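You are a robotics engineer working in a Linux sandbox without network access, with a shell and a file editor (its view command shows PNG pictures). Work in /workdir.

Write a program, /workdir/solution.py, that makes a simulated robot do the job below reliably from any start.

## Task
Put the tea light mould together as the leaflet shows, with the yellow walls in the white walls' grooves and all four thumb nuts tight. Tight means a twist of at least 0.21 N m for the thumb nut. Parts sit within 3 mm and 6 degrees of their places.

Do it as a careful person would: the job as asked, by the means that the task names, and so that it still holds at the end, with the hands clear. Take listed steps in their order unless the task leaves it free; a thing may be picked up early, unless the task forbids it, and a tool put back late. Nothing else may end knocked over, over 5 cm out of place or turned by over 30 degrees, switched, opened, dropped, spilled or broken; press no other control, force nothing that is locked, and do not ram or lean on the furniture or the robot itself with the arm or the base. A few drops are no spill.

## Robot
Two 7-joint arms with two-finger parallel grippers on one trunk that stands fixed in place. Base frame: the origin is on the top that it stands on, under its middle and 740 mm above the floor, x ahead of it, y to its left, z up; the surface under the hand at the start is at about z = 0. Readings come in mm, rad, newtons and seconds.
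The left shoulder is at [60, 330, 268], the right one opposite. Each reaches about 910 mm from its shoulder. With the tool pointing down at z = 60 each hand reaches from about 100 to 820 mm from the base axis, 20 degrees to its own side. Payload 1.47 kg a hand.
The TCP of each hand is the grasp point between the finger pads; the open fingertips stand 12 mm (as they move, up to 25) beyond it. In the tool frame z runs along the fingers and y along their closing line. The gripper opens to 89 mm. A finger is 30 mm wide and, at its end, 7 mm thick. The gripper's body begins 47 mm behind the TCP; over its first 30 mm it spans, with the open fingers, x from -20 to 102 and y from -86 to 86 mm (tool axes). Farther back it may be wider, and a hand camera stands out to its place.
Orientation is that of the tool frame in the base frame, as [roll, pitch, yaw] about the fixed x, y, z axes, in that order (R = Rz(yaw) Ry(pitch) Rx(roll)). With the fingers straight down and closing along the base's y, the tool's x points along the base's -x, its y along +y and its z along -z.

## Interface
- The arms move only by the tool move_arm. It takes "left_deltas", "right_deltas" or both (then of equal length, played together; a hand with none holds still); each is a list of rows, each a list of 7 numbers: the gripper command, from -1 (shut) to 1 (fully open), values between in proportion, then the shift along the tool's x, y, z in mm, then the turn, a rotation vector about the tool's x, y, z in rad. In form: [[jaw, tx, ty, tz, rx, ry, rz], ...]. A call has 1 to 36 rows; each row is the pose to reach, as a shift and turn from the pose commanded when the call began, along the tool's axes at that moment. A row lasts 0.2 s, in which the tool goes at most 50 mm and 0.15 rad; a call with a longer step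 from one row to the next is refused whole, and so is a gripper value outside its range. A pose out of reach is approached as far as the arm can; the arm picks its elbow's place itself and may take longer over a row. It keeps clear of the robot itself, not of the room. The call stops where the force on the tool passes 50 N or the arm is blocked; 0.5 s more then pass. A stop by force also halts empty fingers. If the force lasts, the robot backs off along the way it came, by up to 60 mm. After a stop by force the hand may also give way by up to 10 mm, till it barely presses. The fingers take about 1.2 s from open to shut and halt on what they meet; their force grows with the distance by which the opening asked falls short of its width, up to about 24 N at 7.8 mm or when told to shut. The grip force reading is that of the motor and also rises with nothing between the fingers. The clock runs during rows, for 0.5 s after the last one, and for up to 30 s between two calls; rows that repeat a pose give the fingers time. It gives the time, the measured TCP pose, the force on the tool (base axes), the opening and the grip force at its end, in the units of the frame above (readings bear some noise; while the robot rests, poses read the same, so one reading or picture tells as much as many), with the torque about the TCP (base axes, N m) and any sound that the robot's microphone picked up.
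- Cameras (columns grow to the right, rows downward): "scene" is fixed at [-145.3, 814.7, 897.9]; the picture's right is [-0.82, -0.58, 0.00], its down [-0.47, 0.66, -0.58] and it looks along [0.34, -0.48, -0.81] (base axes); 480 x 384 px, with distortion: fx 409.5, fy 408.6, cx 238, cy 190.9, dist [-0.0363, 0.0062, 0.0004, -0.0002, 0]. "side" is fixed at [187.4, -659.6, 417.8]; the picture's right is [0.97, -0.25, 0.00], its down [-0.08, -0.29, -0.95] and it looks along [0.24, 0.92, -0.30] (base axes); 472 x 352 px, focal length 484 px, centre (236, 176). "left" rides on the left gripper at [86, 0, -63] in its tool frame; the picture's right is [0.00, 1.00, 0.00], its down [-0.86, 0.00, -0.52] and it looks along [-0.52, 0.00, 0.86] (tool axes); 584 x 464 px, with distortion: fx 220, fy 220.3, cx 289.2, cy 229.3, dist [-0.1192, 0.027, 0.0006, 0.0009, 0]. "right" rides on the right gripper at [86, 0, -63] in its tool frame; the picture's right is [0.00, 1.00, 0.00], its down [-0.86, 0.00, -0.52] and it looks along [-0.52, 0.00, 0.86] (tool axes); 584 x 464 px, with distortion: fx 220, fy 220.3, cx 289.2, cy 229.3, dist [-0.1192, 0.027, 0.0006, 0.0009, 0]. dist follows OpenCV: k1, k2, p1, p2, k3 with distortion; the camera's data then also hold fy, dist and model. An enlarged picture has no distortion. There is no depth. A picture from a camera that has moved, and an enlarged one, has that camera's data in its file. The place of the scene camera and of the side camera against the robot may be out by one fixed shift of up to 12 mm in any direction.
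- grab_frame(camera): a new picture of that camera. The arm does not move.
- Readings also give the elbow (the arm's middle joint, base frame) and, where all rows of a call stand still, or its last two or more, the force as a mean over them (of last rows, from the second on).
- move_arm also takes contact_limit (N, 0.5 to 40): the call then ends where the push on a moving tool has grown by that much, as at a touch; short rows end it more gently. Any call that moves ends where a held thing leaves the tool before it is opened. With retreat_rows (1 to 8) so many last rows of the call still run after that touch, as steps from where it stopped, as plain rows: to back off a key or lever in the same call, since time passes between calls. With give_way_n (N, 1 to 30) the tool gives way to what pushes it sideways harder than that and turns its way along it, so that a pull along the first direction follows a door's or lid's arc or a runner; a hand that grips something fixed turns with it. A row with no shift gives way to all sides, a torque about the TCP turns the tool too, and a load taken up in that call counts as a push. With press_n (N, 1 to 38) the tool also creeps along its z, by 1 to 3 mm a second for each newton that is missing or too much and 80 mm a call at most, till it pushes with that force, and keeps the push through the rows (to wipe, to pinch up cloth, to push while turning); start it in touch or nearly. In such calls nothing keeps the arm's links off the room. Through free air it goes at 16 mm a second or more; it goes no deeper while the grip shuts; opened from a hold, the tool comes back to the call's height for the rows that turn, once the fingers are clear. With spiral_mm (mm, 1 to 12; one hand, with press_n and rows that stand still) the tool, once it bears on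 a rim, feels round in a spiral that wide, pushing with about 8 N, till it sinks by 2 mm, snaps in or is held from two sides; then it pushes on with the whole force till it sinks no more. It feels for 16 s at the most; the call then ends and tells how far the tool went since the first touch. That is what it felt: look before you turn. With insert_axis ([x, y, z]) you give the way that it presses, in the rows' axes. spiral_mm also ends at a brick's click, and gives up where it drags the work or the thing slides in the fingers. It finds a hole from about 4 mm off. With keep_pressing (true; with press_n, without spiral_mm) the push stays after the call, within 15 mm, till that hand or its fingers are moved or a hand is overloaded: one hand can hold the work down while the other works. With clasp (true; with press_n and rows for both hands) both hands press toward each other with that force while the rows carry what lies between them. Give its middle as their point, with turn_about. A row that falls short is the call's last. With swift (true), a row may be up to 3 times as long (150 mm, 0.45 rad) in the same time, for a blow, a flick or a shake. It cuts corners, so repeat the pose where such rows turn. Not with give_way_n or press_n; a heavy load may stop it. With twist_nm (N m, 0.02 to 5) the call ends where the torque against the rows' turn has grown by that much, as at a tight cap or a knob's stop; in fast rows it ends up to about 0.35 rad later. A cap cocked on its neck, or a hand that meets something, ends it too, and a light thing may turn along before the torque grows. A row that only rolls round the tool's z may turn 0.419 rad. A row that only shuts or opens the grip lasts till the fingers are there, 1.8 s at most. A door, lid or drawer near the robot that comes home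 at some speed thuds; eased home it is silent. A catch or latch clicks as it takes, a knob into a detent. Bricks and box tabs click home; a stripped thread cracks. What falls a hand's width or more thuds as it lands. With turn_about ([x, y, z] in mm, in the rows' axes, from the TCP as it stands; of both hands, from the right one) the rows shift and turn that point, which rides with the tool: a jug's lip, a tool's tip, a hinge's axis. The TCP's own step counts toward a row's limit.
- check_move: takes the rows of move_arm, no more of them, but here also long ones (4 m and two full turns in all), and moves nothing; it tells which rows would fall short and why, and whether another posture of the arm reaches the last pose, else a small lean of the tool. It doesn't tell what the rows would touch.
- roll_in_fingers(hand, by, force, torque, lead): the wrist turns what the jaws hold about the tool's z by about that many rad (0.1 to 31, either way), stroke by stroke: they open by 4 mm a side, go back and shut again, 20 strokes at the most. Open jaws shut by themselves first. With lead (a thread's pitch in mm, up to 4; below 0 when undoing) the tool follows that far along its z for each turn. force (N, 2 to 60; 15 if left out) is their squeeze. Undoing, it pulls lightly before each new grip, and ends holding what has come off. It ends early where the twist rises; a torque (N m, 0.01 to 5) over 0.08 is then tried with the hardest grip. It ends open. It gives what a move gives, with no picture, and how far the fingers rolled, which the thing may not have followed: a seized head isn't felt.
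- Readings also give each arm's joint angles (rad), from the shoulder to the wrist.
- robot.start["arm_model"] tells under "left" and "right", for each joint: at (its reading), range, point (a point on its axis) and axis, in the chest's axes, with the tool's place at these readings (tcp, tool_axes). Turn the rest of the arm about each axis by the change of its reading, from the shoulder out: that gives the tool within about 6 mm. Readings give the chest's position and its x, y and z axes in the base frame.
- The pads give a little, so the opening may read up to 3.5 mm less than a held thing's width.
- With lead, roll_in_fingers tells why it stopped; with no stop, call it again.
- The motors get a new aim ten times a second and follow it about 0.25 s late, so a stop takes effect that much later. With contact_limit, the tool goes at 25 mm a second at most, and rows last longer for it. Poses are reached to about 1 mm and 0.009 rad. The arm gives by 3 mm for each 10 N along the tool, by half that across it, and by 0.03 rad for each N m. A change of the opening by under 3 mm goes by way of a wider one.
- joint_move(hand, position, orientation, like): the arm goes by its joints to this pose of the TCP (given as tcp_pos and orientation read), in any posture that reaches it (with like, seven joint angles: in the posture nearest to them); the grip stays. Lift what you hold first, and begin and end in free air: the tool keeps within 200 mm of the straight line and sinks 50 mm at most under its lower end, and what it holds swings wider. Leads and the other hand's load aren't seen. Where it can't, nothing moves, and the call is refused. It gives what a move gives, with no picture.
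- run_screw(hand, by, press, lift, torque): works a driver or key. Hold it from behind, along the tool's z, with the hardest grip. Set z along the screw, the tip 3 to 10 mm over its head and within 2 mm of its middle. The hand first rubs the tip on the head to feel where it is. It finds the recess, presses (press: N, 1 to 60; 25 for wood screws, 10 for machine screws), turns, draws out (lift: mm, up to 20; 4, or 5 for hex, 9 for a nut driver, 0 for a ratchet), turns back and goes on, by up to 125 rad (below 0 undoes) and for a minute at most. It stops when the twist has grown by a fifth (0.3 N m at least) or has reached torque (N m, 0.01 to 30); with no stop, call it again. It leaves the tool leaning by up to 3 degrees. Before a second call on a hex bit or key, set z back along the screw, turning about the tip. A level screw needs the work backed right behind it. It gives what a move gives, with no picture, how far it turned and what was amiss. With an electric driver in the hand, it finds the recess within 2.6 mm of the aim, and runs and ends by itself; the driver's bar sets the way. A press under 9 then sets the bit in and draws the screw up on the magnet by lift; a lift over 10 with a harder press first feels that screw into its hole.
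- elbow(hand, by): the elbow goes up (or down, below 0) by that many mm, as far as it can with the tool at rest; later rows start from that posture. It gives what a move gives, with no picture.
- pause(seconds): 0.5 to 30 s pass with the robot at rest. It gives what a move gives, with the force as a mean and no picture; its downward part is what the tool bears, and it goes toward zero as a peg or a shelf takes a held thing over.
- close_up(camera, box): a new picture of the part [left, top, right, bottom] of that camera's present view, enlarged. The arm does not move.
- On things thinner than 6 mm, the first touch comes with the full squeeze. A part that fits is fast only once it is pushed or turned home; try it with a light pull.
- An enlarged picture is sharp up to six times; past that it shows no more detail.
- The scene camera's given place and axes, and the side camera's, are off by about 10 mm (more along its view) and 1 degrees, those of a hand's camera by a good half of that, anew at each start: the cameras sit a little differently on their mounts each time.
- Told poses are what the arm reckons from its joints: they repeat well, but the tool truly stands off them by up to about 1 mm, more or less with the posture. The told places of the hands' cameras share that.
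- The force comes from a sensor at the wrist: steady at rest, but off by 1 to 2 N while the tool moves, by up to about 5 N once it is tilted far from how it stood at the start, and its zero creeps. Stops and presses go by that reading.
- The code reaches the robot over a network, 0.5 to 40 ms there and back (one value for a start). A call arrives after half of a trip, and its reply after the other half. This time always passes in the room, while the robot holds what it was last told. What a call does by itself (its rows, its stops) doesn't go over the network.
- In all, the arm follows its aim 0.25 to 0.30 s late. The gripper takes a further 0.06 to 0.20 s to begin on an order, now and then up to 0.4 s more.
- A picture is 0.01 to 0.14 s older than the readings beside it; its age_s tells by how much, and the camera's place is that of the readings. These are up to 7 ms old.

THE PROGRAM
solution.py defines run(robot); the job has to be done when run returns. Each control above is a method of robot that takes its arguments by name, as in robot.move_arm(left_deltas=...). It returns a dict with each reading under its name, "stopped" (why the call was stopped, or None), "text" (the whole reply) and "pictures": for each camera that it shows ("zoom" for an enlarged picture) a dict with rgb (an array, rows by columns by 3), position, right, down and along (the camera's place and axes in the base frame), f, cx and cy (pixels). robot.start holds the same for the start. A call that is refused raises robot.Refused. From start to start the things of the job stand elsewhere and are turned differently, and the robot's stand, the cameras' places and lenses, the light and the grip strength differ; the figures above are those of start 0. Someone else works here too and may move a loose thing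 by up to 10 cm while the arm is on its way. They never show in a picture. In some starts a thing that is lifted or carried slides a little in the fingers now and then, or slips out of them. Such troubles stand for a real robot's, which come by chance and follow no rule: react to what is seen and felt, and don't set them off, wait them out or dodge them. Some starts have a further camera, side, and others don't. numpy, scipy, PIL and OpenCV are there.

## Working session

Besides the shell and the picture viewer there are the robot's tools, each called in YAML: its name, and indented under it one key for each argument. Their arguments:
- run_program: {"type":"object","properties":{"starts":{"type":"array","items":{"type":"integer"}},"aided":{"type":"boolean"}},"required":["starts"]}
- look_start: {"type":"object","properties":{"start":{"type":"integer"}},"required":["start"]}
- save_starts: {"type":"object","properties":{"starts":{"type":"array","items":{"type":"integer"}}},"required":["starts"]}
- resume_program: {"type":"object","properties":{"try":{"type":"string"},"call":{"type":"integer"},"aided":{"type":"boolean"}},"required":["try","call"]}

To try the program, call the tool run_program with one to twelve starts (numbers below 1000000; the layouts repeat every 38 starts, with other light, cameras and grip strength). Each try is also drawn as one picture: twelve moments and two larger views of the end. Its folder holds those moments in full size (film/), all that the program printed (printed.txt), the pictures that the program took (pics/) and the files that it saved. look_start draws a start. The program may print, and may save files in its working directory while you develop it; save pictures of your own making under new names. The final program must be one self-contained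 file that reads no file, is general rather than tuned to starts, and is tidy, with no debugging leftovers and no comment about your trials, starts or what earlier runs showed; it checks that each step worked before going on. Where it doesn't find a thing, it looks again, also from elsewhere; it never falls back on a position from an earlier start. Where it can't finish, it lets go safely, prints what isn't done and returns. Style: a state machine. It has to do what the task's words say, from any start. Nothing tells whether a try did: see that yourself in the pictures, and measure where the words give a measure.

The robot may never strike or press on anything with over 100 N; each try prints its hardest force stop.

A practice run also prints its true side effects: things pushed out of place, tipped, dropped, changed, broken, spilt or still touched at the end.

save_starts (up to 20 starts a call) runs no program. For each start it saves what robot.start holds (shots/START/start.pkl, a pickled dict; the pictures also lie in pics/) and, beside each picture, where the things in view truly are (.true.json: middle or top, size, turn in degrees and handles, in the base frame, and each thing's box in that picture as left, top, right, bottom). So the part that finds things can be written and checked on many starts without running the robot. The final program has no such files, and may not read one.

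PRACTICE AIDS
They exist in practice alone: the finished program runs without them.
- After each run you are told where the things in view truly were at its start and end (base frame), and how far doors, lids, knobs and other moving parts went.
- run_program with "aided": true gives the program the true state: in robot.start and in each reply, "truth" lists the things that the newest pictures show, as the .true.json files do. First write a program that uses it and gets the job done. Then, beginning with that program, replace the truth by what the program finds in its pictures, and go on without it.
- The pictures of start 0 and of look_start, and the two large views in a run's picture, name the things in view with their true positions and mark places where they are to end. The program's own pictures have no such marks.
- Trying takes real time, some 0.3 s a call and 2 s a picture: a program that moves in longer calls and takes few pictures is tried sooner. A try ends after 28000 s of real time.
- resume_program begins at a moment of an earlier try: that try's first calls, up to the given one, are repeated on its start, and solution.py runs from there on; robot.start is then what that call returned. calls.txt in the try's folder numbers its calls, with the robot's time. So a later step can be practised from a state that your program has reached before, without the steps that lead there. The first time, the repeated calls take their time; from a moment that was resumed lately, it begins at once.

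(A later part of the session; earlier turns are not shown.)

```bash
cd /workdir && ls && wc -l src/* dev/* && cat src/0_head.py src/a_geometry.py src/b_parts.py
```

```text
dev
pics
runs
shots
solution.py
src
start0
tmp
    21 src/0_head.py
   251 src/a_geometry.py
   160 src/b_parts.py
   442 src/c_vision.py
   342 src/d_world.py
   246 src/e_hand.py
   320 src/f_plan.py
   500 src/g_job.py
    20 dev/S.py
    18 dev/_state.py
    11 dev/at.py
     9 dev/build.py
    27 dev/cols.py
    25 dev/colstat.py
     9 dev/common.py
    48 dev/dimfit.py
    73 dev/dims.py
     6 dev/ed.py
     7 dev/fk.py
    38 dev/lib0.py
     5 dev/loose.py
    22 dev/maps.py
    49 dev/mkresume.py
     9 dev/mksnap.py
    14 dev/mont.py
    29 dev/ov.py
    26 dev/probe.py
     4 dev/prof.py
     3 dev/quick.py
    22 dev/rec.py
    23 dev/rect.py
    43 dev/replay.py
    43 dev/snap.py
    14 dev/t_fall.py
    13 dev/t_nut.py
    20 dev/t_nut2.py
    37 dev/t_plan.py
    26 dev/t_search.py
    22 dev/t_start.py
    17 dev/tr.py
    48 dev/trace.py
    39 dev/views.py
  3101 total
"""Puts the tea light mould together: cores, long walls, short walls, clamp bars, thumb nuts.

The hand cameras find everything by fitting models of the parts to edges in the pictures.  A state
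machine takes one part at a time from the table to its seat and checks each step by sight and feel.
Lengths are in millimetres, angles in radians.
"""

import functools
import itertools
import math

import cv2
import numpy as np
from scipy.spatial import ConvexHull
from scipy.spatial.transform import Rotation

# What a surface looks like.  HOLE marks the rim of a hole, which is darker inside.
BLUE, PINK, YELLOW, PALE, DARK, METAL, NOT_TABLE, HOLE = range(8)
COLOURED = (BLUE, PINK, YELLOW, PALE)       # without bare metal, whose glints make false edges


# ----------------------------------------------------------------------------
# Rigid transforms (4 x 4 matrices, millimetres)
# ----------------------------------------------------------------------------

X_AXIS, Y_AXIS, UP = np.eye(3)


def frame(rotation=None, origin=(0, 0, 0)):
    pose = np.eye(4)
    if rotation is not None:
        pose[:3, :3] = rotation
    pose[:3, 3] = origin
    return pose


def shift(x=0.0, y=0.0, z=0.0):
    return frame(None, (x, y, z))


def upright(x, y, z, yaw=0.0):
    c, s = math.cos(yaw), math.sin(yaw)
    return frame([[c, -s, 0], [s, c, 0], [0, 0, 1]], (x, y, z))


def nudge(step):
    """The transform of a shift (step[:3]) and a rotation vector (step[3:6])."""
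    return frame(cv2.Rodrigues(np.asarray(step[3:6], float))[0], step[:3])


def turned(axis, angle):
    return frame(cv2.Rodrigues(axis * angle)[0])


def inverse(pose):
    return frame(pose[:3, :3].T, -pose[:3, :3].T @ pose[:3, 3])


def apply(pose, points):
    return np.asarray(points, float) @ pose[:3, :3].T + pose[:3, 3]


def turn_of(pose):
    return Rotation.from_matrix(pose[:3, :3]).as_rotvec()


def angle_between(a, b):
    return float(np.linalg.norm(turn_of(inverse(a) @ b)))


def tilted(pose, old, new):
    """The pose turned about its own origin, the short way, so that direction `old` becomes `new`."""
    axis = np.cross(old, new)
    sine = np.linalg.norm(axis)
    turn = turned(axis / sine if sine > 1e-9 else Y_AXIS, math.atan2(sine, old @ new))
    return frame((turn @ pose)[:3, :3], pose[:3, 3])


def raised(pose, by):
    return shift(z=by) @ pose


def yaw_of(pose):
    return math.atan2(pose[1, 0], pose[0, 0])


def on_table(pose):
    return upright(*pose[:2, 3], 0, yaw_of(pose))


def wrap(angle, period=2 * math.pi):
    return (angle + period / 2) % period - period / 2


def unit(vectors):
    return vectors / np.maximum(np.linalg.norm(vectors, axis=-1, keepdims=True), 1e-12)


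def cross(a, b):
    return np.array([a[1] * b[2] - a[2] * b[1], a[2] * b[0] - a[0] * b[2], a[0] * b[1] - a[1] * b[0]])


def square_to(axis, vector):
    """The direction of that part of the vector which is at right angles to the axis."""
    rest = vector - (vector @ axis) * axis
    return rest / max(math.sqrt(rest @ rest), 1e-12)


def gap(a, b):
    """Horizontal distance between two poses."""
    return float(np.linalg.norm(a[:2, 3] - b[:2, 3]))


# ----------------------------------------------------------------------------
# Shapes: convex solids that hide things, and the edges that a camera can see
# ----------------------------------------------------------------------------


def rectangle(length, width):
    return np.array([[1, -1], [1, 1], [-1, 1], [-1, -1]]) * (length / 2, width / 2)


def polygon(radius, sides, centre=(0, 0), phase=0.0):
    angles = phase + np.arange(sides) * 2 * math.pi / sides
    return np.c_[np.cos(angles), np.sin(angles)] * radius + centre


class Shape:
    """Edge samples carry the normals of the two faces that meet there and the tint of the solid."""

    def __init__(self, *tints):
        self.tints = tints          # those for which the whole shape can be mistaken
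        self.solids = []
        self.corners = np.zeros((0, 3))
        self._samples = []
        self._hulls = []

    def edge(self, a, b, face1, face2, tint, step, bevel=0.0, outline_only=False):
        a, b = np.asarray(a, float), np.asarray(b, float)
        count = max(1, int(round(np.linalg.norm(b - a) / step)))
        for part in (np.arange(count) + 0.5) / count:
            self._samples.append([*(a + (b - a) * part), *unit(b - a), *face1, *face2,
                                  tint, bevel, outline_only])

    def solid(self, points):
        points = np.asarray(points, float)
        self._hulls.append(ConvexHull(points))
        self.solids.append(np.unique(self._hulls[-1].equations.round(5), axis=0))
        self.corners = np.vstack([self.corners, points])
        return self

    def post(self, centre, radius, low, high):
        return self.solid([[*p, z] for p in polygon(radius * 1.03, 12, centre) for z in (low, high)])

    def block(self, x, y, z):
        return self.solid(list(itertools.product(x, y, z)))

    def prism(self, outline, low, high, tint, step=4.0, bevel=0.0, smooth=False):
        """An upright prism; with a bevel, the outline and heights are those of its inner core."""
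        outline = np.asarray(outline, float)
        ahead = np.roll(outline, -1, axis=0)
        along = unit(ahead - outline)
        sides = np.c_[along[:, 1], -along[:, 0], np.zeros(len(outline))]
        for i, (a, b) in enumerate(zip(outline, ahead)):
            self.edge([*a, high], [*b, high], UP, sides[i], tint, step, bevel)
            self.edge([*a, low], [*b, low], -UP, sides[i], tint, step, bevel)
            if np.cross(sides[i - 1], sides[i])[2] > 0:
                self.edge([*a, low], [*a, high], sides[i - 1], sides[i], tint, step, bevel, smooth)
        outer = outline + bevel * (sides + np.roll(sides, 1, axis=0))[:, :2]
        return self.solid([[*p, z] for p in outer for z in (low - bevel, high + bevel)])

    def hole(self, centre, radius, height, facing=1):
        for way in polygon(1.0, 16):
            point, along = np.r_[centre + radius * way, height], np.array([-way[1], way[0], 0])
            self.edge(point - 0.01 * along, point + 0.01 * along, facing * UP, np.r_[-way, 0], HOLE, 1.0)
        return self

    def add(self, other, pose):
        for hull in other._hulls:
            self.solid(apply(pose, hull.points))
        vectors = other.samples[:, :12].reshape(-1, 4, 3) @ pose[:3, :3].T
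        vectors[:, 0] += pose[:3, 3]
        self._samples += np.c_[vectors.reshape(-1, 12), other.samples[:, 12:]].tolist()
        return self

    def bottom(self, pose):
        return apply(pose, self.corners)[:, 2].min()

    def samples(self):
        return np.array(self._samples, float)

    def skin(self):
        """Points along the edges of the solids, for measuring clearances."""
        points = [self.corners]
        for hull in self._hulls:
            for face, beside in enumerate(hull.neighbors):
                for k, other in enumerate(beside):
                    if other > face and hull.equations[face, :3] @ hull.equations[other, :3] < 0.999:
                        a, b = hull.points[np.delete(hull.simplices[face], k)]
                        points.append(np.linspace(a, b, 2 + int(np.linalg.norm(b - a) / 7))[1:-1])
        return np.vstack(points)

    def ball(self):
        middle = (self.corners.min(axis=0) + self.corners.max(axis=0)) / 2
        return middle, np.linalg.norm(self.corners - middle, axis=1).max()

    def first_hit(self, pose, eye, points, margin=0.0):
        """At what fraction of the way from the eye to each point the shape is met; 1 where it is not."""
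        back = inverse(pose)
        start, rays = apply(back, eye), apply(back, points) - apply(back, eye)
        middle, radius = self.ball
        near = np.linalg.norm(np.cross(unit(rays), middle - start), axis=1) < radius + 2 * abs(margin)
        rays, hits = rays[near], np.ones(len(rays))
        for planes in self.solids if len(rays) else ():
            room = margin - planes[:, 3] - planes[:, :3] @ start
            rate = rays @ planes[:, :3].T
            with np.errstate(divide="ignore", invalid="ignore"):
                crossing = room / rate
            enter = np.maximum(np.where(rate < 0, crossing, 0.0).max(axis=1), 0.0)
            leave = np.where(rate >= 0, crossing, 1.0).min(axis=1)
            hits[near] = np.minimum(hits[near], np.where(enter < leave, enter, 1.0))
        return hits

    def hides(self, pose, eye, points, margin=0.0):
        return self.first_hit(pose, eye, points, margin) < 1

    def depth(self, pose, points):
        """Roughly how far each point is outside the shape (negative inside)."""
        local = apply(inverse(pose), points)
        return np.min([(local @ p[:, :3].T + p[:, 3]).max(axis=1) for p in self.solids], axis=0)

    def visible_edges(self, pose, eye, others=()):
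        """Edge points, tangents and outward normals (own frame), tints, and which are outlines."""
        table = self.samples
        own_eye = apply(inverse(pose), eye)
        sight = unit(own_eye - table[:, 0:3])
        front1 = np.sum(sight * table[:, 6:9], axis=1)
        front2 = np.sum(sight * table[:, 9:12], axis=1)
        outline = (front1 > 0) != (front2 > 0)
        crease = (front1 > 0.08) & (front2 > 0.08) & (table[:, 14] == 0)
        rim = table[:, 12] == HOLE
        keep = np.where(rim, front1 > 0.2, outline | crease)
        table, sight, outline, rim = table[keep], sight[keep], outline[keep], rim[keep]
        middle = unit(table[:, 6:9] + table[:, 9:12])
        across = unit(np.cross(table[:, 3:6], sight))
        across *= np.where(np.sum(across * middle, axis=1) < 0, -1.0, 1.0)[:, None]
        outward = np.where(rim[:, None], table[:, 9:12], np.where(outline[:, None], across, middle))
        points = table[:, 0:3] + outward * table[:, 13:14]
        clear = np.where(rim[:, None], table[:, 6:9], outward) * (0.3 + 0.5 * table[:, 13:14])
        seen = ~self.hides(np.eye(4), own_eye, points + clear)
        for shape, place, margin in others:
            seen &= ~shape.hides(place, eye, apply(pose, points), margin)
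        tints = table[:, 12].astype(int)
        return points[seen], table[seen, 3:6], outward[seen], tints[seen], (outline | rim)[seen]


def separation(shape, pose, other, place, enough):
    """A lower bound on the distance between two shapes, worked out only up to `enough`."""
    nearest = enough
    for (one, at), (two, to) in itertools.permutations([(shape, pose), (other, place)]):
        middle, radius = two.ball
        if np.linalg.norm(apply(to, middle) - apply(at, one.ball[0])) > radius + one.ball[1] + enough:
            break
        points = apply(inverse(to) @ at, one.skin)
        inside = (points > two.corners.min(axis=0) - enough) & (points < two.corners.max(axis=0) + enough)
        points = points[inside.all(axis=1)]
        if len(points):
            nearest = min(nearest, two.depth(np.eye(4), points).min())
    return nearest


# ----------------------------------------------------------------------------
# The kit, the other things on the table, and the gripper
# ----------------------------------------------------------------------------

PLATE_TOP, MAT_TOP, PIN_TOP, STUD_TOP = 14.0, 20.0, 27.0, 77.0
STUD_X, STUD_Y, PIN_X, GROOVE_X = 92.0, 38.0, 34.0, 77.0
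WALL_TOP = MAT_TOP + 40.0
BAR_TOP = WALL_TOP + 8.0
STUDS = [(i * STUD_X, j * STUD_Y) for i, j in ((1, 1), (-1, -1), (1, -1), (-1, 1))]
REST_TOP = 12.0


def plate_shape():
    shape = Shape().prism(rectangle(248.4, 138.4), 0.8, PLATE_TOP - 0.8, METAL, 6.0, bevel=0.8)
    shape.prism(rectangle(231.0, 111.0), PLATE_TOP + 0.5, MAT_TOP - 0.5, BLUE, 4.0, bevel=0.5)
    for stud in STUDS:
        shape.prism(polygon(2.85, 20, stud), MAT_TOP, STUD_TOP - 0.7, METAL, 5.0, smooth=True)
    for side in (1, -1):
        shape.post((side * PIN_X, 0), 3.0, MAT_TOP, PIN_TOP)
    return shape


def core_shape():
    shape = Shape(PINK).prism(polygon(19.5, 40), -9, 9, PINK, 3.0, bevel=0.5, smooth=True)
    return shape.hole((0, 0), 3.3, -9.5, -1)


def long_wall_shape():
    """The grooves are on the +y side."""
    outline = [(110, -10), (110, 10)]
    for x in (GROOVE_X, -GROOVE_X):
        outline += [(x + 6.8, 10), (x + 6.8, 5.2), (x - 6.8, 5.2), (x - 6.8, 10)]
    shape = Shape(PALE, METAL).prism(outline + [(-110, 10), (-110, -10)], -20, 20, PALE, 4.0)
    for x, side in itertools.product((STUD_X, -STUD_X), (1, -1)):
        shape.hole((x, 0), 3.7, 20 * side, side)
    return shape


def short_wall_shape():
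    return Shape(YELLOW).prism(rectangle(62.6, 9.6), -18.8, 18.8, YELLOW, 2.5, bevel=1.2)


def bar_shape():
    shape = Shape(METAL, PALE).prism(rectangle(104, 36), -4, 4, METAL, 3.0)
    for x, side in itertools.product((STUD_Y, -STUD_Y), (1, -1)):
        shape.hole((x, 0), 3.7, 4 * side, side)
    return shape


def nut_shape():
    """A knob on a narrow brass hub."""
    shape = Shape(DARK).prism(polygon(13.7, 36), -3.5, 7.5, DARK, 3.0, smooth=True).post((0, 0), 7, -7.5, -3.5)
    return shape.hole((0, 0), 3.1, 7.5)


def leaflet_shape():
    """A board that leans away along +x from its foot at x = 0."""
    shape, top = Shape(PALE, METAL, DARK, YELLOW), np.array([160.0, 0, 265])
    front = unit(np.array([-265.0, 0, 160]))
    shape.edge((0, -210, 0), (0, 210, 0), front, -UP, PALE, 10.0)
    for side in (1, -1):
        shape.edge((0, 210 * side, 0), top + (0, 210 * side, 0), front, (0, side, 0), PALE, 10.0)
    return shape.solid([(x, y, z) for x, z in ((0, 0), (160, 265), (193, 0)) for y in (210, -210)])


class Mark:
    """A feature that tells which way round a part is: its points differ in colour from plain ones."""

    def __init__(self, points, plain, facing, channels):
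        self.points, self.plain = np.array(points, float), np.array(plain, float)
        self.facing, self.channels = facing, channels


def ring(radius, height, count=8):
    return np.c_[polygon(radius, count), np.full(count, height)]


GROOVE_MARKS = [Mark([(x + dx, 7.6, 20 * side) for dx in (-3, 0, 3)], [(x + dx, 7.6, 20 * side) for dx in (-13, 14, -18)],
                     side * UP, (2, 2, 1)) for x in (GROOVE_X, -GROOVE_X) for side in (1, -1)]
HOLE_MARKS = [Mark(ring(1.0, -9.5, 4), ring(9.0, -9.5), -UP, (0, 0, 1))]
HUB_MARKS = [Mark(ring(5.3, -7.5), ring(11.5, -3.5), -UP, (0, 1, 0))] + [
    Mark([7 * way - 5.5 * UP], [13.7 * way + 2 * UP], way, (0, 1, 0)) for way in ring(1, 0)]


class Kind:
    """A kind of part.  Its frame is at its middle, z up, and the fingers close along its y to seat it."""

    def __init__(self, name, shape, size, seats, entry, tip_height, symmetry, marks=()):
        self.name, self.shape, self.tint, self.seats = name, shape, shape.tints[0], seats
        self.size = np.array(size, float)
        self.length, self.width, self.height = size
        self.entry = entry              # height at which its underside first meets the mould
        self.tip_height = tip_height    # of the fingertips over its underside
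        self.round = symmetry is None
        self.turns = np.arange(24) * math.pi / 12 if self.round else symmetry   # about z, leaving it the same
        self.marks = marks
        self.edges = shape.samples[shape.samples[:, 12] == self.tint]
        body = shift(z=self.edges[:, 2].mean())
        self.flip = body @ turned(Y_AXIS if self.round else UP, math.pi) @ inverse(body)    # only marks show it

    @property
    def outline(self):
        return polygon(self.width / 2, 16) if self.round else rectangle(self.length, self.width)

    def regrips(self, up):
        """How often a part that lies with this direction of its own upward has to be turned to stand right."""
        axis = np.abs(up).argmax()
        if axis == 2:
            return 2 if self.round and up[2] < 0 else 0
        return 2 if axis == 1 and self.length > FULL_OPENING else 1


PLATE = plate_shape()
CORE = Kind("mould core", core_shape(), (40, 40, 19), [upright(s * PIN_X, 0, MAT_TOP + 9.5) for s in (1, -1)],
            PIN_TOP, 3.5, None, HOLE_MARKS)
LONG_WALL = Kind("long wall", long_wall_shape(), (220, 20, 40),
                 [upright(0, -STUD_Y, MAT_TOP + 20), upright(0, STUD_Y, MAT_TOP + 20, math.pi)],
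                 STUD_TOP, 21.0, (0,), GROOVE_MARKS)
SHORT_WALL = Kind("short wall", short_wall_shape(), (65, 12, 40),
                  [upright(s * GROOVE_X, 0, MAT_TOP + 20, math.pi / 2) for s in (1, -1)], WALL_TOP, 21.0, (0, math.pi))
BAR = Kind("clamp bar", bar_shape(), (104, 36, 8),
           [upright(s * STUD_X, 0, WALL_TOP + 4, math.pi / 2) for s in (1, -1)], STUD_TOP, 1.5, (0, math.pi))
NUT = Kind("thumb nut", nut_shape(), (27.4, 27.4, 15), [upright(x, y, BAR_TOP + 7.5) for x, y in STUDS],
           STUD_TOP, 3.5, None, HUB_MARKS)
LEAFLET_ORDER = (CORE, LONG_WALL, SHORT_WALL, BAR, NUT)

LEAFLET = leaflet_shape()
CLOCK = Shape(DARK, PALE, METAL).prism(polygon(110, 48), 40, 52, NOT_TABLE, 15.0, smooth=True).post((0, 0), 71, 0, 40)
BAR_REST = (Shape(YELLOW, PINK).block((17, 27), (-60, 60), (0, REST_TOP)).block((-27, -17), (-60, 60), (0, REST_TOP))
            .block((-17, 17), (-5, 5), (0, 5)))
ARM_BASE = (Shape(PALE, METAL).post((0, 0), 65, 0, 12).post((0, 0), 49, 0, 160).post((0, 0), 85, 160, 340)
            .block((-110, 0), (-35, 35), (0, 60)))
TRUNK = (Shape(DARK, PALE, METAL).post((0, 0), 52, 0, 75).block((-115, 68), (-30, 30), (70, 105))
         .solid([(x + dx, y, z) for x, z in ((0, 100), (-110, 760)) for dx in (-25, 25) for y in (-25, 25)]))

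FULL_OPENING = 89.0


def fingertip(opening):
    """How far the fingertips stand beyond the TCP; they swing out on links as they close."""
    return math.sqrt(54.7 ** 2 - (opening / 2 - 9) ** 2) - 29.7


@functools.lru_cache(maxsize=None)
def gripper(opening, with_camera=True):
    shape, half, tip = Shape(), opening / 2, fingertip(opening)
    for s in (1, -1):
        shape.block((-15.3, 15.3), (s * half, s * (half + 7.5)), (tip - 39, tip))
        shape.block((-9.5, 9.5), (s * half, s * (half + 14)), (tip - 40, tip - 9))
        shape.block((-14, 14), (s * min(half, 25), s * (half + 18)), (-47, tip - 36))
        links = ((half + 5, tip - 40), (half + 18, tip - 40), (min(half + 49, 88), tip - 58),
                 (min(half + 49, 88), tip - 76), (45, -85))
        shape.solid([(x, s * y, z) for x in (-8, 8) for y, z in links])
    shape.solid([(s * x, y, z) for s in (1, -1) for x, z in ((24, -43), (34, -140)) for y in (-50, 50)])
    if with_camera:
        shape.block((-52, -25), (-18, 18), (-108, -68)).block((60, 106), (-24, 24), (-95, -52))
        shape.post((0, 0), 50, -300, -140)
    return shape
```

```bash
cd /workdir && cat src/c_vision.py
```

```text
# ----------------------------------------------------------------------------
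# Pictures
# ----------------------------------------------------------------------------

def ramp(values, low, high):
    return np.clip((values - low) / (high - low), 0, 1)


def log_colour(rgb):
    """Redness, blueness (both against green) and brightness; exposure changes only the last."""
    logs = np.log(rgb + 6.0)
    return np.dstack([logs[..., 0] - logs[..., 1], logs[..., 2] - logs[..., 1], logs.mean(axis=2)])


def table_colour(rgb):
    colour = log_colour(cv2.GaussianBlur(rgb.astype(np.float32), (0, 0), 1.5)).reshape(-1, 3)
    green = (colour[:, 0] < -0.08) & (colour[:, 1] < -0.08) & (colour[:, 1] > -0.45)
    return np.median(colour[green] if green.any() else colour, axis=0)


def camera_pose(picture):
    axes = np.column_stack([picture["right"], picture["down"], picture["along"]])
    return frame(Rotation.from_matrix(axes).as_matrix(), picture["position"])


class Lens:
    def __init__(self, picture):
        self.size = np.array(picture["rgb"].shape[1::-1])
        self.focal = np.array([picture["f"], picture.get("fy", picture["f"])])
        self.centre = np.array([picture["cx"], picture["cy"]]) - 0.5
        self.distortion = picture.get("dist")

    def pixels(self, points):
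        """Where points of the camera frame appear."""
        flat = points[..., :2] / np.maximum(points[..., 2:], 1.0)
        if self.distortion is not None:
            k1, k2, p1, p2, _ = self.distortion
            x, y = flat[..., 0], flat[..., 1]
            r2 = x * x + y * y
            radial = 1 + k1 * r2 + k2 * r2 * r2
            flat = np.stack([x * radial + 2 * p1 * x * y + p2 * (r2 + 2 * x * x),
                             y * radial + p1 * (r2 + 2 * y * y) + 2 * p2 * x * y], axis=-1)
        return flat * self.focal + self.centre

    def rays(self, stride):
        """Directions in the camera frame, with z = 1, through a grid of pixels."""
        pixels = np.dstack(np.meshgrid(*(np.arange(0.0, n, stride) for n in self.size)))
        rays = np.dstack([(pixels - self.centre) / self.focal, np.ones(pixels.shape[:2])])
        for _ in range(8):
            rays[..., :2] -= 0.7 * (self.pixels(rays) - pixels) / self.focal
        return rays

    def shows(self, points, border=2):
        pixels = self.pixels(points)
        return (points[..., 2] > 20) & ((pixels > border) & (pixels < self.size - 1 - border)).all(axis=-1)


def sample(image, pixels):
    pixels = np.clip(pixels, -1e4, 1e4).astype(np.float32)
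    return cv2.remap(image, pixels[..., 0], pixels[..., 1], cv2.INTER_LINEAR, borderMode=cv2.BORDER_REPLICATE)


class View(Lens):
    """A picture from a hand's camera, with the pose and opening of that hand."""

    def __init__(self, picture, hand):
        super().__init__(picture)
        self.hand = hand
        self.tool = frame(camera_pose(picture)[:3, :3] @ hand.told_mount[:3, :3].T, hand.tool[:3, 3])
        self.fingers = gripper(round(hand.opening), False)
        self.rgb = cv2.GaussianBlur(picture["rgb"].astype(np.float32), (0, 0), 0.7)
        self._tints = {}

    @property
    def camera(self):
        return self.tool @ self.hand.mount

    def blockers(self, things, margin=1.5):
        return [(self.fingers, self.tool, 2.0 if self.hand.calibrated else 7.0)] + [(*t, margin) for t in things]

    def sees(self, points, things):
        camera = self.camera
        seen = self.shows(apply(inverse(camera), points))
        for shape, pose, margin in self.blockers(things):
            seen[seen] = ~shape.hides(pose, camera[:3, 3], points[seen], margin)
        return seen

    def background(self, things, tint, stride, far=1500.0):
        """Small pictures of the known things: their depth, and where they could be taken for the tint."""
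        camera, rays = self.camera, self.rays(stride)
        ends = apply(camera, far * rays.reshape(-1, 3))
        depth, alike = np.ones(len(ends)), np.zeros(len(ends), bool)
        for shape, pose, margin in self.blockers(things, 1.0):
            hits = shape.first_hit(pose, camera[:3, 3], ends, margin)
            alike = np.where(hits < depth, tint in shape.tints, alike)
            depth = np.minimum(depth, hits)
        return far * depth.reshape(rays.shape[:2]), alike.reshape(rays.shape[:2])

    def values(self, image, points):
        return sample(image, self.pixels(apply(inverse(self.camera), points))[None])[0]

    def colour(self):
        return (log_colour(cv2.GaussianBlur(self.rgb, (0, 0), 0.6)) - self.hand.table_colour).astype(np.float32)

    def tint(self, which):
        """How well each pixel agrees with the tint, from 0 to 1."""
        if which not in self._tints:
            red, blue, light = cv2.split(self.colour)
            grey = ramp(red, 0.05, 0.12) * ramp(red, 0.42, 0.32) * ramp(blue, -0.08, 0.0) * ramp(blue, 0.42, 0.3)
            self._tints[which] = {
                BLUE: lambda: ramp(blue, 0.25, 0.42) * ramp(red, 0.25, 0.1),
                PINK: lambda: ramp(red, 0.36, 0.56) * ramp(blue, 0.0, 0.2),
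                YELLOW: lambda: 0.6 * ramp(blue, -0.05, -0.25) * ramp(red, 0.12, 0.24) + 0.4 * ramp(blue, -0.3, -0.6),
                PALE: lambda: grey * ramp(light, -0.5, -0.1),
                METAL: lambda: grey * ramp(light, -0.7, -0.3),
                DARK: lambda: (np.maximum(grey, ramp(light, -0.8, -1.1) * ramp(np.abs(blue), 0.35, 0.22))
                               * (0.65 * ramp(light, 0.45, 0.15) + 0.35 * ramp(light, 0.0, -0.35))),
                NOT_TABLE: lambda: np.maximum(ramp(np.hypot(red, blue), 0.1, 0.2), ramp(light, 0.55, 0.8)),
                HOLE: lambda: light * 3,
            }[which]().astype(np.float32)
        return self._tints[which]


# ----------------------------------------------------------------------------
# Fitting a shape to the edges in pictures
# ----------------------------------------------------------------------------

class EdgeMatches:
    """For each visible edge point of a shape, the few likeliest picture edges across it."""

    def __init__(self, view, shape, camera, pose, things, reach, only):
        points, tangents, outward, tints, outline = shape.visible_edges(
            pose, camera[:3, 3], view.blockers(things))
        seen_as = inverse(camera) @ pose
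        keep = view.shows(apply(seen_as, points), 4)
        if only is not None:
            keep &= np.isin(tints, only) & outline
        self.view, self.points, self.count = view, points[keep], int(keep.sum())
        if not self.count:
            return
        tints, self.outline = tints[keep], outline[keep]
        self.tints = tints
        self.pixels = view.pixels(apply(seen_as, self.points))
        along = unit(view.pixels(apply(seen_as, self.points + 0.1 * tangents[keep])) - self.pixels)
        self.across = np.c_[along[:, 1], -along[:, 0]]
        outside = view.pixels(apply(seen_as, self.points + 0.1 * outward[keep])) - self.pixels
        self.across *= np.where(np.sum(self.across * outside, axis=1) < 0, -1, 1)[:, None]
        self.scale = view.focal[0] / apply(seen_as, self.points)[:, 2]
        self._find_edges(along, tints, reach)

    def _find_edges(self, along, tints, reach, choices=4, flank=3):
        span = int(min(reach * self.scale.max(), 120)) + flank + 3
        steps = np.arange(-span, span + 1.0)
        grid = self.pixels[:, None] + steps[None, :, None] * self.across[:, None]
        slides = [k * along[:, None] for k in (-2, -1, 0, 1, 2)]
        profile = np.mean([sample(self.view.rgb, grid + slide) for slide in slides], axis=0)
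        slope = np.linalg.norm(np.gradient(profile, axis=1), axis=2)
        contrast = slope / (profile.mean(axis=2) + 25)
        tinted = np.zeros(slope.shape)
        for tint in set(tints):
            tinted[tints == tint] = sample(self.view.tint(tint), grid[tints == tint])
        inner, outer = np.roll(tinted, flank, axis=1), np.roll(tinted, -flank, axis=1)
        agrees = np.where(self.outline[:, None], np.maximum(inner - outer, 0.45 * np.minimum(inner, outer)),
                          0.7 * np.minimum(inner, outer))
        agrees = np.where((tints == HOLE)[:, None], inner - outer, agrees)
        before, after = np.roll(slope, 1, axis=1), np.roll(slope, -1, axis=1)
        usable = (slope > before) & (slope >= after) & (abs(steps) <= span - flank)
        usable &= ((grid > 1) & (grid < self.view.size - 2)).all(axis=2)
        weight = usable * (0.08 + 0.92 * np.clip(agrees, 0, 1)) * contrast ** 2 / (contrast ** 2 + 0.022 ** 2)
        where = steps + 0.5 * (before - after) / np.minimum(before - 2 * slope + after, -1e-6)
        best = np.argsort(-weight, axis=1)[:, :choices]
        self.weights = np.take_along_axis(weight, best, axis=1)
        self.offsets = np.take_along_axis(where, best, axis=1) / self.scale[:, None]

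    def moved(self, camera, pose):
        """How far each point has moved across its edge under other poses, in mm."""
        pixels = self.view.pixels(apply(inverse(camera) @ pose, self.points))
        return np.sum((pixels - self.pixels) * self.across, axis=1) / self.scale


class Fit:
    """Finds the parameters with which `model(parameters, view)` -> (camera, pose) explains the edges.

    `spread` is how far each parameter is expected to be off, and `reach` how far (mm) an edge may be.
    """

    def __init__(self, views, shape, model, spread, reach, things=(), only=None, explore=True):
        self.spread = np.asarray(spread, float)
        self.parameters = np.zeros(len(spread))
        self.support, self.score, self.merit, self.count = 0.0, 0.0, 0.0, 0
        for stage in range(3):
            self.matches = [EdgeMatches(v, shape, *model(self.parameters, v), things, reach, only) for v in views]
            self.matches = [m for m in self.matches if m.count]
            if sum(m.count for m in self.matches) < 10:
                return
            self._improve(model, reach, explore and stage < 2 and reach > 1.5)
            reach = max(reach / 3, 1.0)

    def _improve(self, model, reach, explore):
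        offsets = np.vstack([m.offsets for m in self.matches])
        weights = np.vstack([m.weights for m in self.matches])
        finest = np.maximum(0.3, 0.7 / np.concatenate([m.scale for m in self.matches]))[:, None]
        probes = np.diag(self.spread) * 0.01
        slopes = np.array([np.concatenate([m.moved(*model(self.parameters + probe, m.view)) for m in self.matches])
                           for probe in probes]).T / 0.01
        start, step = self.parameters / self.spread, np.zeros(len(self.spread))

        def agreement(steps, width):
            misses = offsets - (steps @ slopes.T)[..., None]
            return weights * np.exp(-0.5 * (misses / np.maximum(width, finest)) ** 2), misses

        widths = [reach / 2, reach / 3, reach / 5, reach / 8]
        if explore:
            rng = np.random.default_rng(0)
            size = min(1.0, reach / np.abs(slopes).mean(axis=0).max() / 2)
            for shrink in (1.0, 0.5, 0.25):
                trials = step + size * shrink * np.vstack([0 * step, rng.normal(size=(300, len(step)))])
                scores = agreement(trials, reach * shrink / 5)[0].max(axis=2).mean(axis=1)
                step = trials[np.argmax(scores - 0.004 * np.sum((start + trials) ** 2, axis=1))]
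            widths = [reach / 10]
        rows = np.arange(len(offsets))
        for width in 2 * widths[:1] + widths + 4 * [0.0]:
            fits, misses = agreement(step, width)
            best = fits.argmax(axis=1)
            trust = fits[rows, best] / (1.5 * finest[:, 0]) ** 2
            normal = slopes.T @ (slopes * trust[:, None]) + np.eye(len(step))
            step = step + np.linalg.solve(normal, slopes.T @ (trust * misses[rows, best]) - start - step)
        self.parameters = self.parameters + step * self.spread
        found = agreement(step, 1.7 * finest)[0].max(axis=1)
        telling = np.concatenate([m.outline for m in self.matches])
        self.count, self.score = int(telling.sum()), float(found.mean())
        self.support = float(np.mean(found[telling] > 0.15)) if self.count else 0.0
        self.merit = self.score * math.sqrt(self.count)


def fit_pose(views, shape, pose, spread, reach, things=(), axes=None, only=None):
    """Refines a pose; `spread` is for shifts and turns about `axes` (the base's if left out)."""
    pivot = frame(None if axes is None else axes[:3, :3], pose[:3, 3])
    rest = inverse(pivot) @ pose
    fit = Fit(views, shape, lambda x, view: (view.camera, pivot @ nudge(x) @ rest), spread, reach, things, only)
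    fit.pose = pivot @ nudge(fit.parameters) @ rest
    return fit


def tint_share(views, kind, pose, things):
    """How much of the part's middle shows its tint, and how much of it is in sight at all."""
    middle = kind.edges[:, :3].mean(axis=0)
    inner = kind.edges[::max(1, len(kind.edges) // 40), :3] - middle
    points = apply(pose, middle + np.vstack([0.8 * inner, 0.6 * inner]))
    shares, sight = [], 0.0
    for view in views:
        seen = view.sees(points, things)
        if seen.any():
            shares.append(view.values(view.tint(kind.tint), points[seen]))
            sight = max(sight, seen.mean())
    return (float(np.concatenate(shares).mean()), sight) if shares else (0.0, 0.0)


def lies_flipped(views, kind, pose, things):
    """Whether the marks show the part to be the other way round."""
    verdict = 0.0
    for view, mark, (sign, place) in itertools.product(views, kind.marks, ((-1, pose), (1, pose @ kind.flip))):
        eye, count = view.camera[:3, 3], len(mark.points)
        points = apply(place, np.vstack([mark.points, mark.plain]))
        sight = eye - points[0]
        square_on = unit(sight) @ place[:3, :3] @ mark.facing
        seen = view.sees(points, things) & ~kind.shape.hides(place, eye, points, -0.8)
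        if square_on > 0.25 and seen[:count].mean() > 0.6 and seen[count:].mean() > 0.4:
            colours = view.values(view.colour, points)
            contrast = np.abs(colours[:count][seen[:count]].mean(axis=0)
                              - np.median(colours[count:][seen[count:]], axis=0)) @ mark.channels
            verdict += sign * (contrast - 0.2) * square_on * view.focal[0] / np.linalg.norm(sight)
    return verdict > 0


# ----------------------------------------------------------------------------
# Searching the table for a flat outline at a known height
# ----------------------------------------------------------------------------

NO_EDGE = (0.3, 0.0, 0.3)       # the edge tensor that is assumed where no camera sees the table


class Pattern:
    """Points that should show a tint, points that should not, and edge points with their normals."""

    def __init__(self, tint, height, inside, outside, edges, normals, yaws):
        self.tint, self.height, self.yaws = tint, height, yaws
        self.inside, self.outside, self.edges, self.normals = map(np.array, (inside, outside, edges, normals))

    @classmethod
    def of_outline(cls, outline, tint, height):
        ahead = np.roll(outline, -1, axis=0)
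        edges, normals = [], []
        for a, b in zip(outline, ahead):
            count = 1 if len(outline) > 4 else int(np.clip(np.linalg.norm(b - a) / 7, 4, 9))
            edges += [a + (b - a) * part for part in (np.arange(count) + 0.5) / count]
            normals += [unit(np.array([b[1] - a[1], a[0] - b[0]]))] * count
        edges, normals = np.array(edges), np.array(normals)
        extent = outline.max(axis=0)
        inside = edges * (1 - np.minimum(5, 0.45 * extent) / extent)
        turns = 1 if len(outline) > 4 else int(np.clip(extent[0], 30, 90))
        return cls(tint, height, inside, edges + 6 * normals, edges, normals, np.arange(turns) * math.pi / turns)


class TopMap:
    """The pictures of several views, laid over each other on a level plane."""

    def __init__(self, views, height, tint, things, area, cell=2.0):
        self.corner, self.cell = np.array(area[0], float), cell
        counts = (np.ceil((np.array(area[1]) - self.corner) / cell / 3) * 3).astype(int)
        x, y = np.meshgrid(*(self.corner[k] + cell * np.arange(counts[k]) for k in (0, 1)))
        plane = np.dstack([x, y, np.full(x.shape, height)])
        coarse = plane[1::3, 1::3]
        total, self.fill, self.tensor = np.zeros(x.shape), np.zeros(x.shape), np.zeros((*x.shape, 3))
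        for view in views:
            seen = view.sees(coarse.reshape(-1, 3), things).reshape(coarse.shape[:2])
            points = apply(inverse(view.camera), plane)
            steepness = (view.camera[2, 3] - height) / np.linalg.norm(points, axis=2)
            weight = np.kron(seen, np.ones((3, 3))) * steepness ** 4
            pixels = view.pixels(points)
            rgb = sample(view.rgb, pixels)
            gx, gy = (cv2.Sobel(rgb, -1, *order) / (8 * (rgb.mean(axis=2, keepdims=True) + 25))
                      for order in ((1, 0), (0, 1)))
            tensor = np.dstack([(gx * gx).sum(axis=2), (gx * gy).sum(axis=2), (gy * gy).sum(axis=2)])
            tensor /= tensor[..., :1] + tensor[..., 2:] + 0.07 ** 2
            self.tensor += tensor * weight[..., None]
            self.fill += sample(view.tint(tint), pixels) * weight
            total += weight
        self.seen = total > 0.02
        self.fill = np.where(self.seen, self.fill / np.maximum(total, 1e-6), 0.5)
        self.tensor = np.where(self.seen[..., None], self.tensor / np.maximum(total, 1e-6)[..., None], NO_EDGE)

    def matches(self, pattern, limit, spacing):
        """The best placings of the pattern, as upright poses at height zero."""
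        pad = int(np.linalg.norm(pattern.outside, axis=1).max() / self.cell) + 2
        fill = np.pad(self.fill, pad, constant_values=0.5)
        tensor = np.dstack([np.pad(self.tensor[..., k], pad, constant_values=v) for k, v in enumerate(NO_EDGE)])
        width, fill, tensor = fill.shape[1], fill.ravel(), tensor.reshape(-1, 3)
        tinted = cv2.dilate((self.seen & (self.fill > 0.6)).astype(np.uint8), np.ones((5, 5)))
        centres = np.flatnonzero(np.pad(tinted, pad))
        found = []
        for yaw in pattern.yaws:
            turn = upright(0, 0, 0, yaw)[:2, :2].T
            inner, outer, edges = (np.rint(points @ turn / self.cell).astype(int) @ (1, width)
                                   for points in (pattern.inside, pattern.outside, pattern.edges))
            spots = centres[fill[centres[:, None] + inner[::4]].mean(axis=1) > 0.5]
            spots = spots[fill[spots[:, None] + outer[::3]].mean(axis=1) < 0.85]
            inside, outside = (fill[spots[:, None] + offsets].mean(axis=1) for offsets in (inner, outer))
            likely = (inside > 0.55) & (outside < 0.8)
            spots, score = spots[likely], (inside * (1 - 0.7 * outside))[likely]
            nx, ny = (pattern.normals @ turn).T
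            score *= np.einsum("ijk,jk->i", tensor[spots[:, None] + edges], np.c_[nx * nx, 2 * nx * ny, ny * ny])
            score /= len(edges)
            places = (np.c_[spots % width, spots // width] - pad) * self.cell + self.corner
            found.append(np.c_[places, np.full(len(spots), yaw), score][score > 0.12])
        found, poses = np.vstack(found), []
        while len(found) and len(poses) < limit:
            x, y, yaw, _ = found[found[:, 3].argmax()]
            poses.append(upright(x, y, 0, yaw))
            local = (found[:, :2] - (x, y)) @ poses[-1][:2, :2]
            found = found[(np.abs(local) > spacing).any(axis=1)]
        return poses


# ----------------------------------------------------------------------------
# Searching the space round a spot for a part that may lie any way up
# ----------------------------------------------------------------------------

class TintedSpace:
    """For each cell of space, how well the views that see it agree on a tint."""

    CELL, RADIUS, HEIGHT, STRIDE = 3.0, 240.0, 135.0, 2

    def __init__(self, views, tint, things, spot):
        self.corner = np.r_[spot[:2, 3] - self.RADIUS, -self.CELL + 1]
        counts = (np.array([2 * self.RADIUS, 2 * self.RADIUS, self.HEIGHT]) / self.CELL).astype(int)
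        cells = self.corner + self.CELL * np.indices(counts).reshape(3, -1, counts[2]).transpose(1, 2, 0)
        total, fill = np.zeros(cells.shape[:2]), np.zeros(cells.shape[:2])
        for view in views:
            depth, alike = view.background(things, tint, self.STRIDE)
            points = apply(inverse(view.camera), cells)
            pixels = view.pixels(points)
            column, row = np.clip(np.rint(pixels / self.STRIDE), 0, np.flip(depth.shape) - 1).astype(int).T
            seen = view.shows(points) & (points[..., 2] < depth[row, column].T)
            fill += seen * sample(view.tint(tint), pixels) * np.where(alike[row, column].T, 0.75, 1.0)
            total += seen
        self.fill = np.zeros(counts)
        self.fill[1:-1, 1:-1, 1:-1] = ((fill / np.maximum(total, 2)) ** 2).reshape(counts)[1:-1, 1:-1, 1:-1]

    def at(self, points):
        cells = np.clip(np.rint((points - self.corner) / self.CELL), 0, np.array(self.fill.shape) - 1).astype(int)
        return self.fill[cells[..., 0], cells[..., 1], cells[..., 2]]

    def matches(self, kind, limit):
        """Poses in which the part's edges lie just inside the tinted space, from an annealed random search."""
        rng, tinted = np.random.default_rng(0), np.argwhere(self.fill > 0.4)
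        if len(tinted) < 20:
            return []
        edges = kind.edges[rng.permutation(len(kind.edges))[:48]]
        outward = unit(edges[:, 6:9] + edges[:, 9:12])
        inner, outer = edges[:, :3] - 2.0 * outward, edges[:, :3] + 4.5 * outward

        def rate(turns, places):
            inside, outside = (self.at(points @ turns.transpose(0, 2, 1) + places[:, None]).mean(axis=1)
                               for points in (inner, outer))
            return inside - 0.5 * outside

        count = 40000
        places = self.corner + self.CELL * tinted[rng.integers(len(tinted), size=count)]
        lean = rng.normal(size=(count, 3)) * rng.choice((0.0, 0.15, 0.6), size=(count, 1))
        stances = Rotation.create_group("O")[rng.integers(24, size=count)]
        turns = (Rotation.from_rotvec(rng.uniform(0, 7, (count, 1)) * UP) * Rotation.from_rotvec(lean)
                 * stances).as_matrix()
        for keep, step in zip(np.geomspace(600, 80, 12).astype(int), np.geomspace(6, 0.8, 12)):
            scores = rate(turns, places)
            best = distinct(turns, places, scores, kind, keep, step)
            turns, places = np.repeat(turns[best], 25, axis=0), np.repeat(places[best], 25, axis=0)
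            moves = step * rng.normal(size=(len(places), 6)) * (np.arange(len(places)) % 25 > 0)[:, None]
            turns = turns @ Rotation.from_rotvec(moves[:, 3:] * turn_per_mm(kind)).as_matrix()
            places = places + 0.7 * moves[:, :3]
        scores = rate(turns, places)
        return [frame(turns[i], places[i]) for i in distinct(turns, places, scores, kind, limit, 7) if scores[i] > 0.2]


def turn_per_mm(kind):
    """The turns about the part's own axes that move its corners by a millimetre."""
    return 2 / np.sqrt(kind.size @ kind.size - kind.size ** 2)


def distinct(turns, places, scores, kind, limit, spacing):
    """The indices of the best placings, leaving out those that cover the same space as a better one."""
    order = np.argsort(-scores)[:20 * limit + 2000]
    spans = np.einsum("nij,j,nkj->nik", turns[order], kind.size / 2, turns[order]).reshape(-1, 9)
    keys, chosen = np.c_[places[order], 0.7 * spans], []
    while len(order) and len(chosen) < limit:
        chosen.append(order[0])
        apart = np.linalg.norm(keys - keys[0], axis=1) > spacing
        order, keys = order[apart], keys[apart]
    return chosen
```

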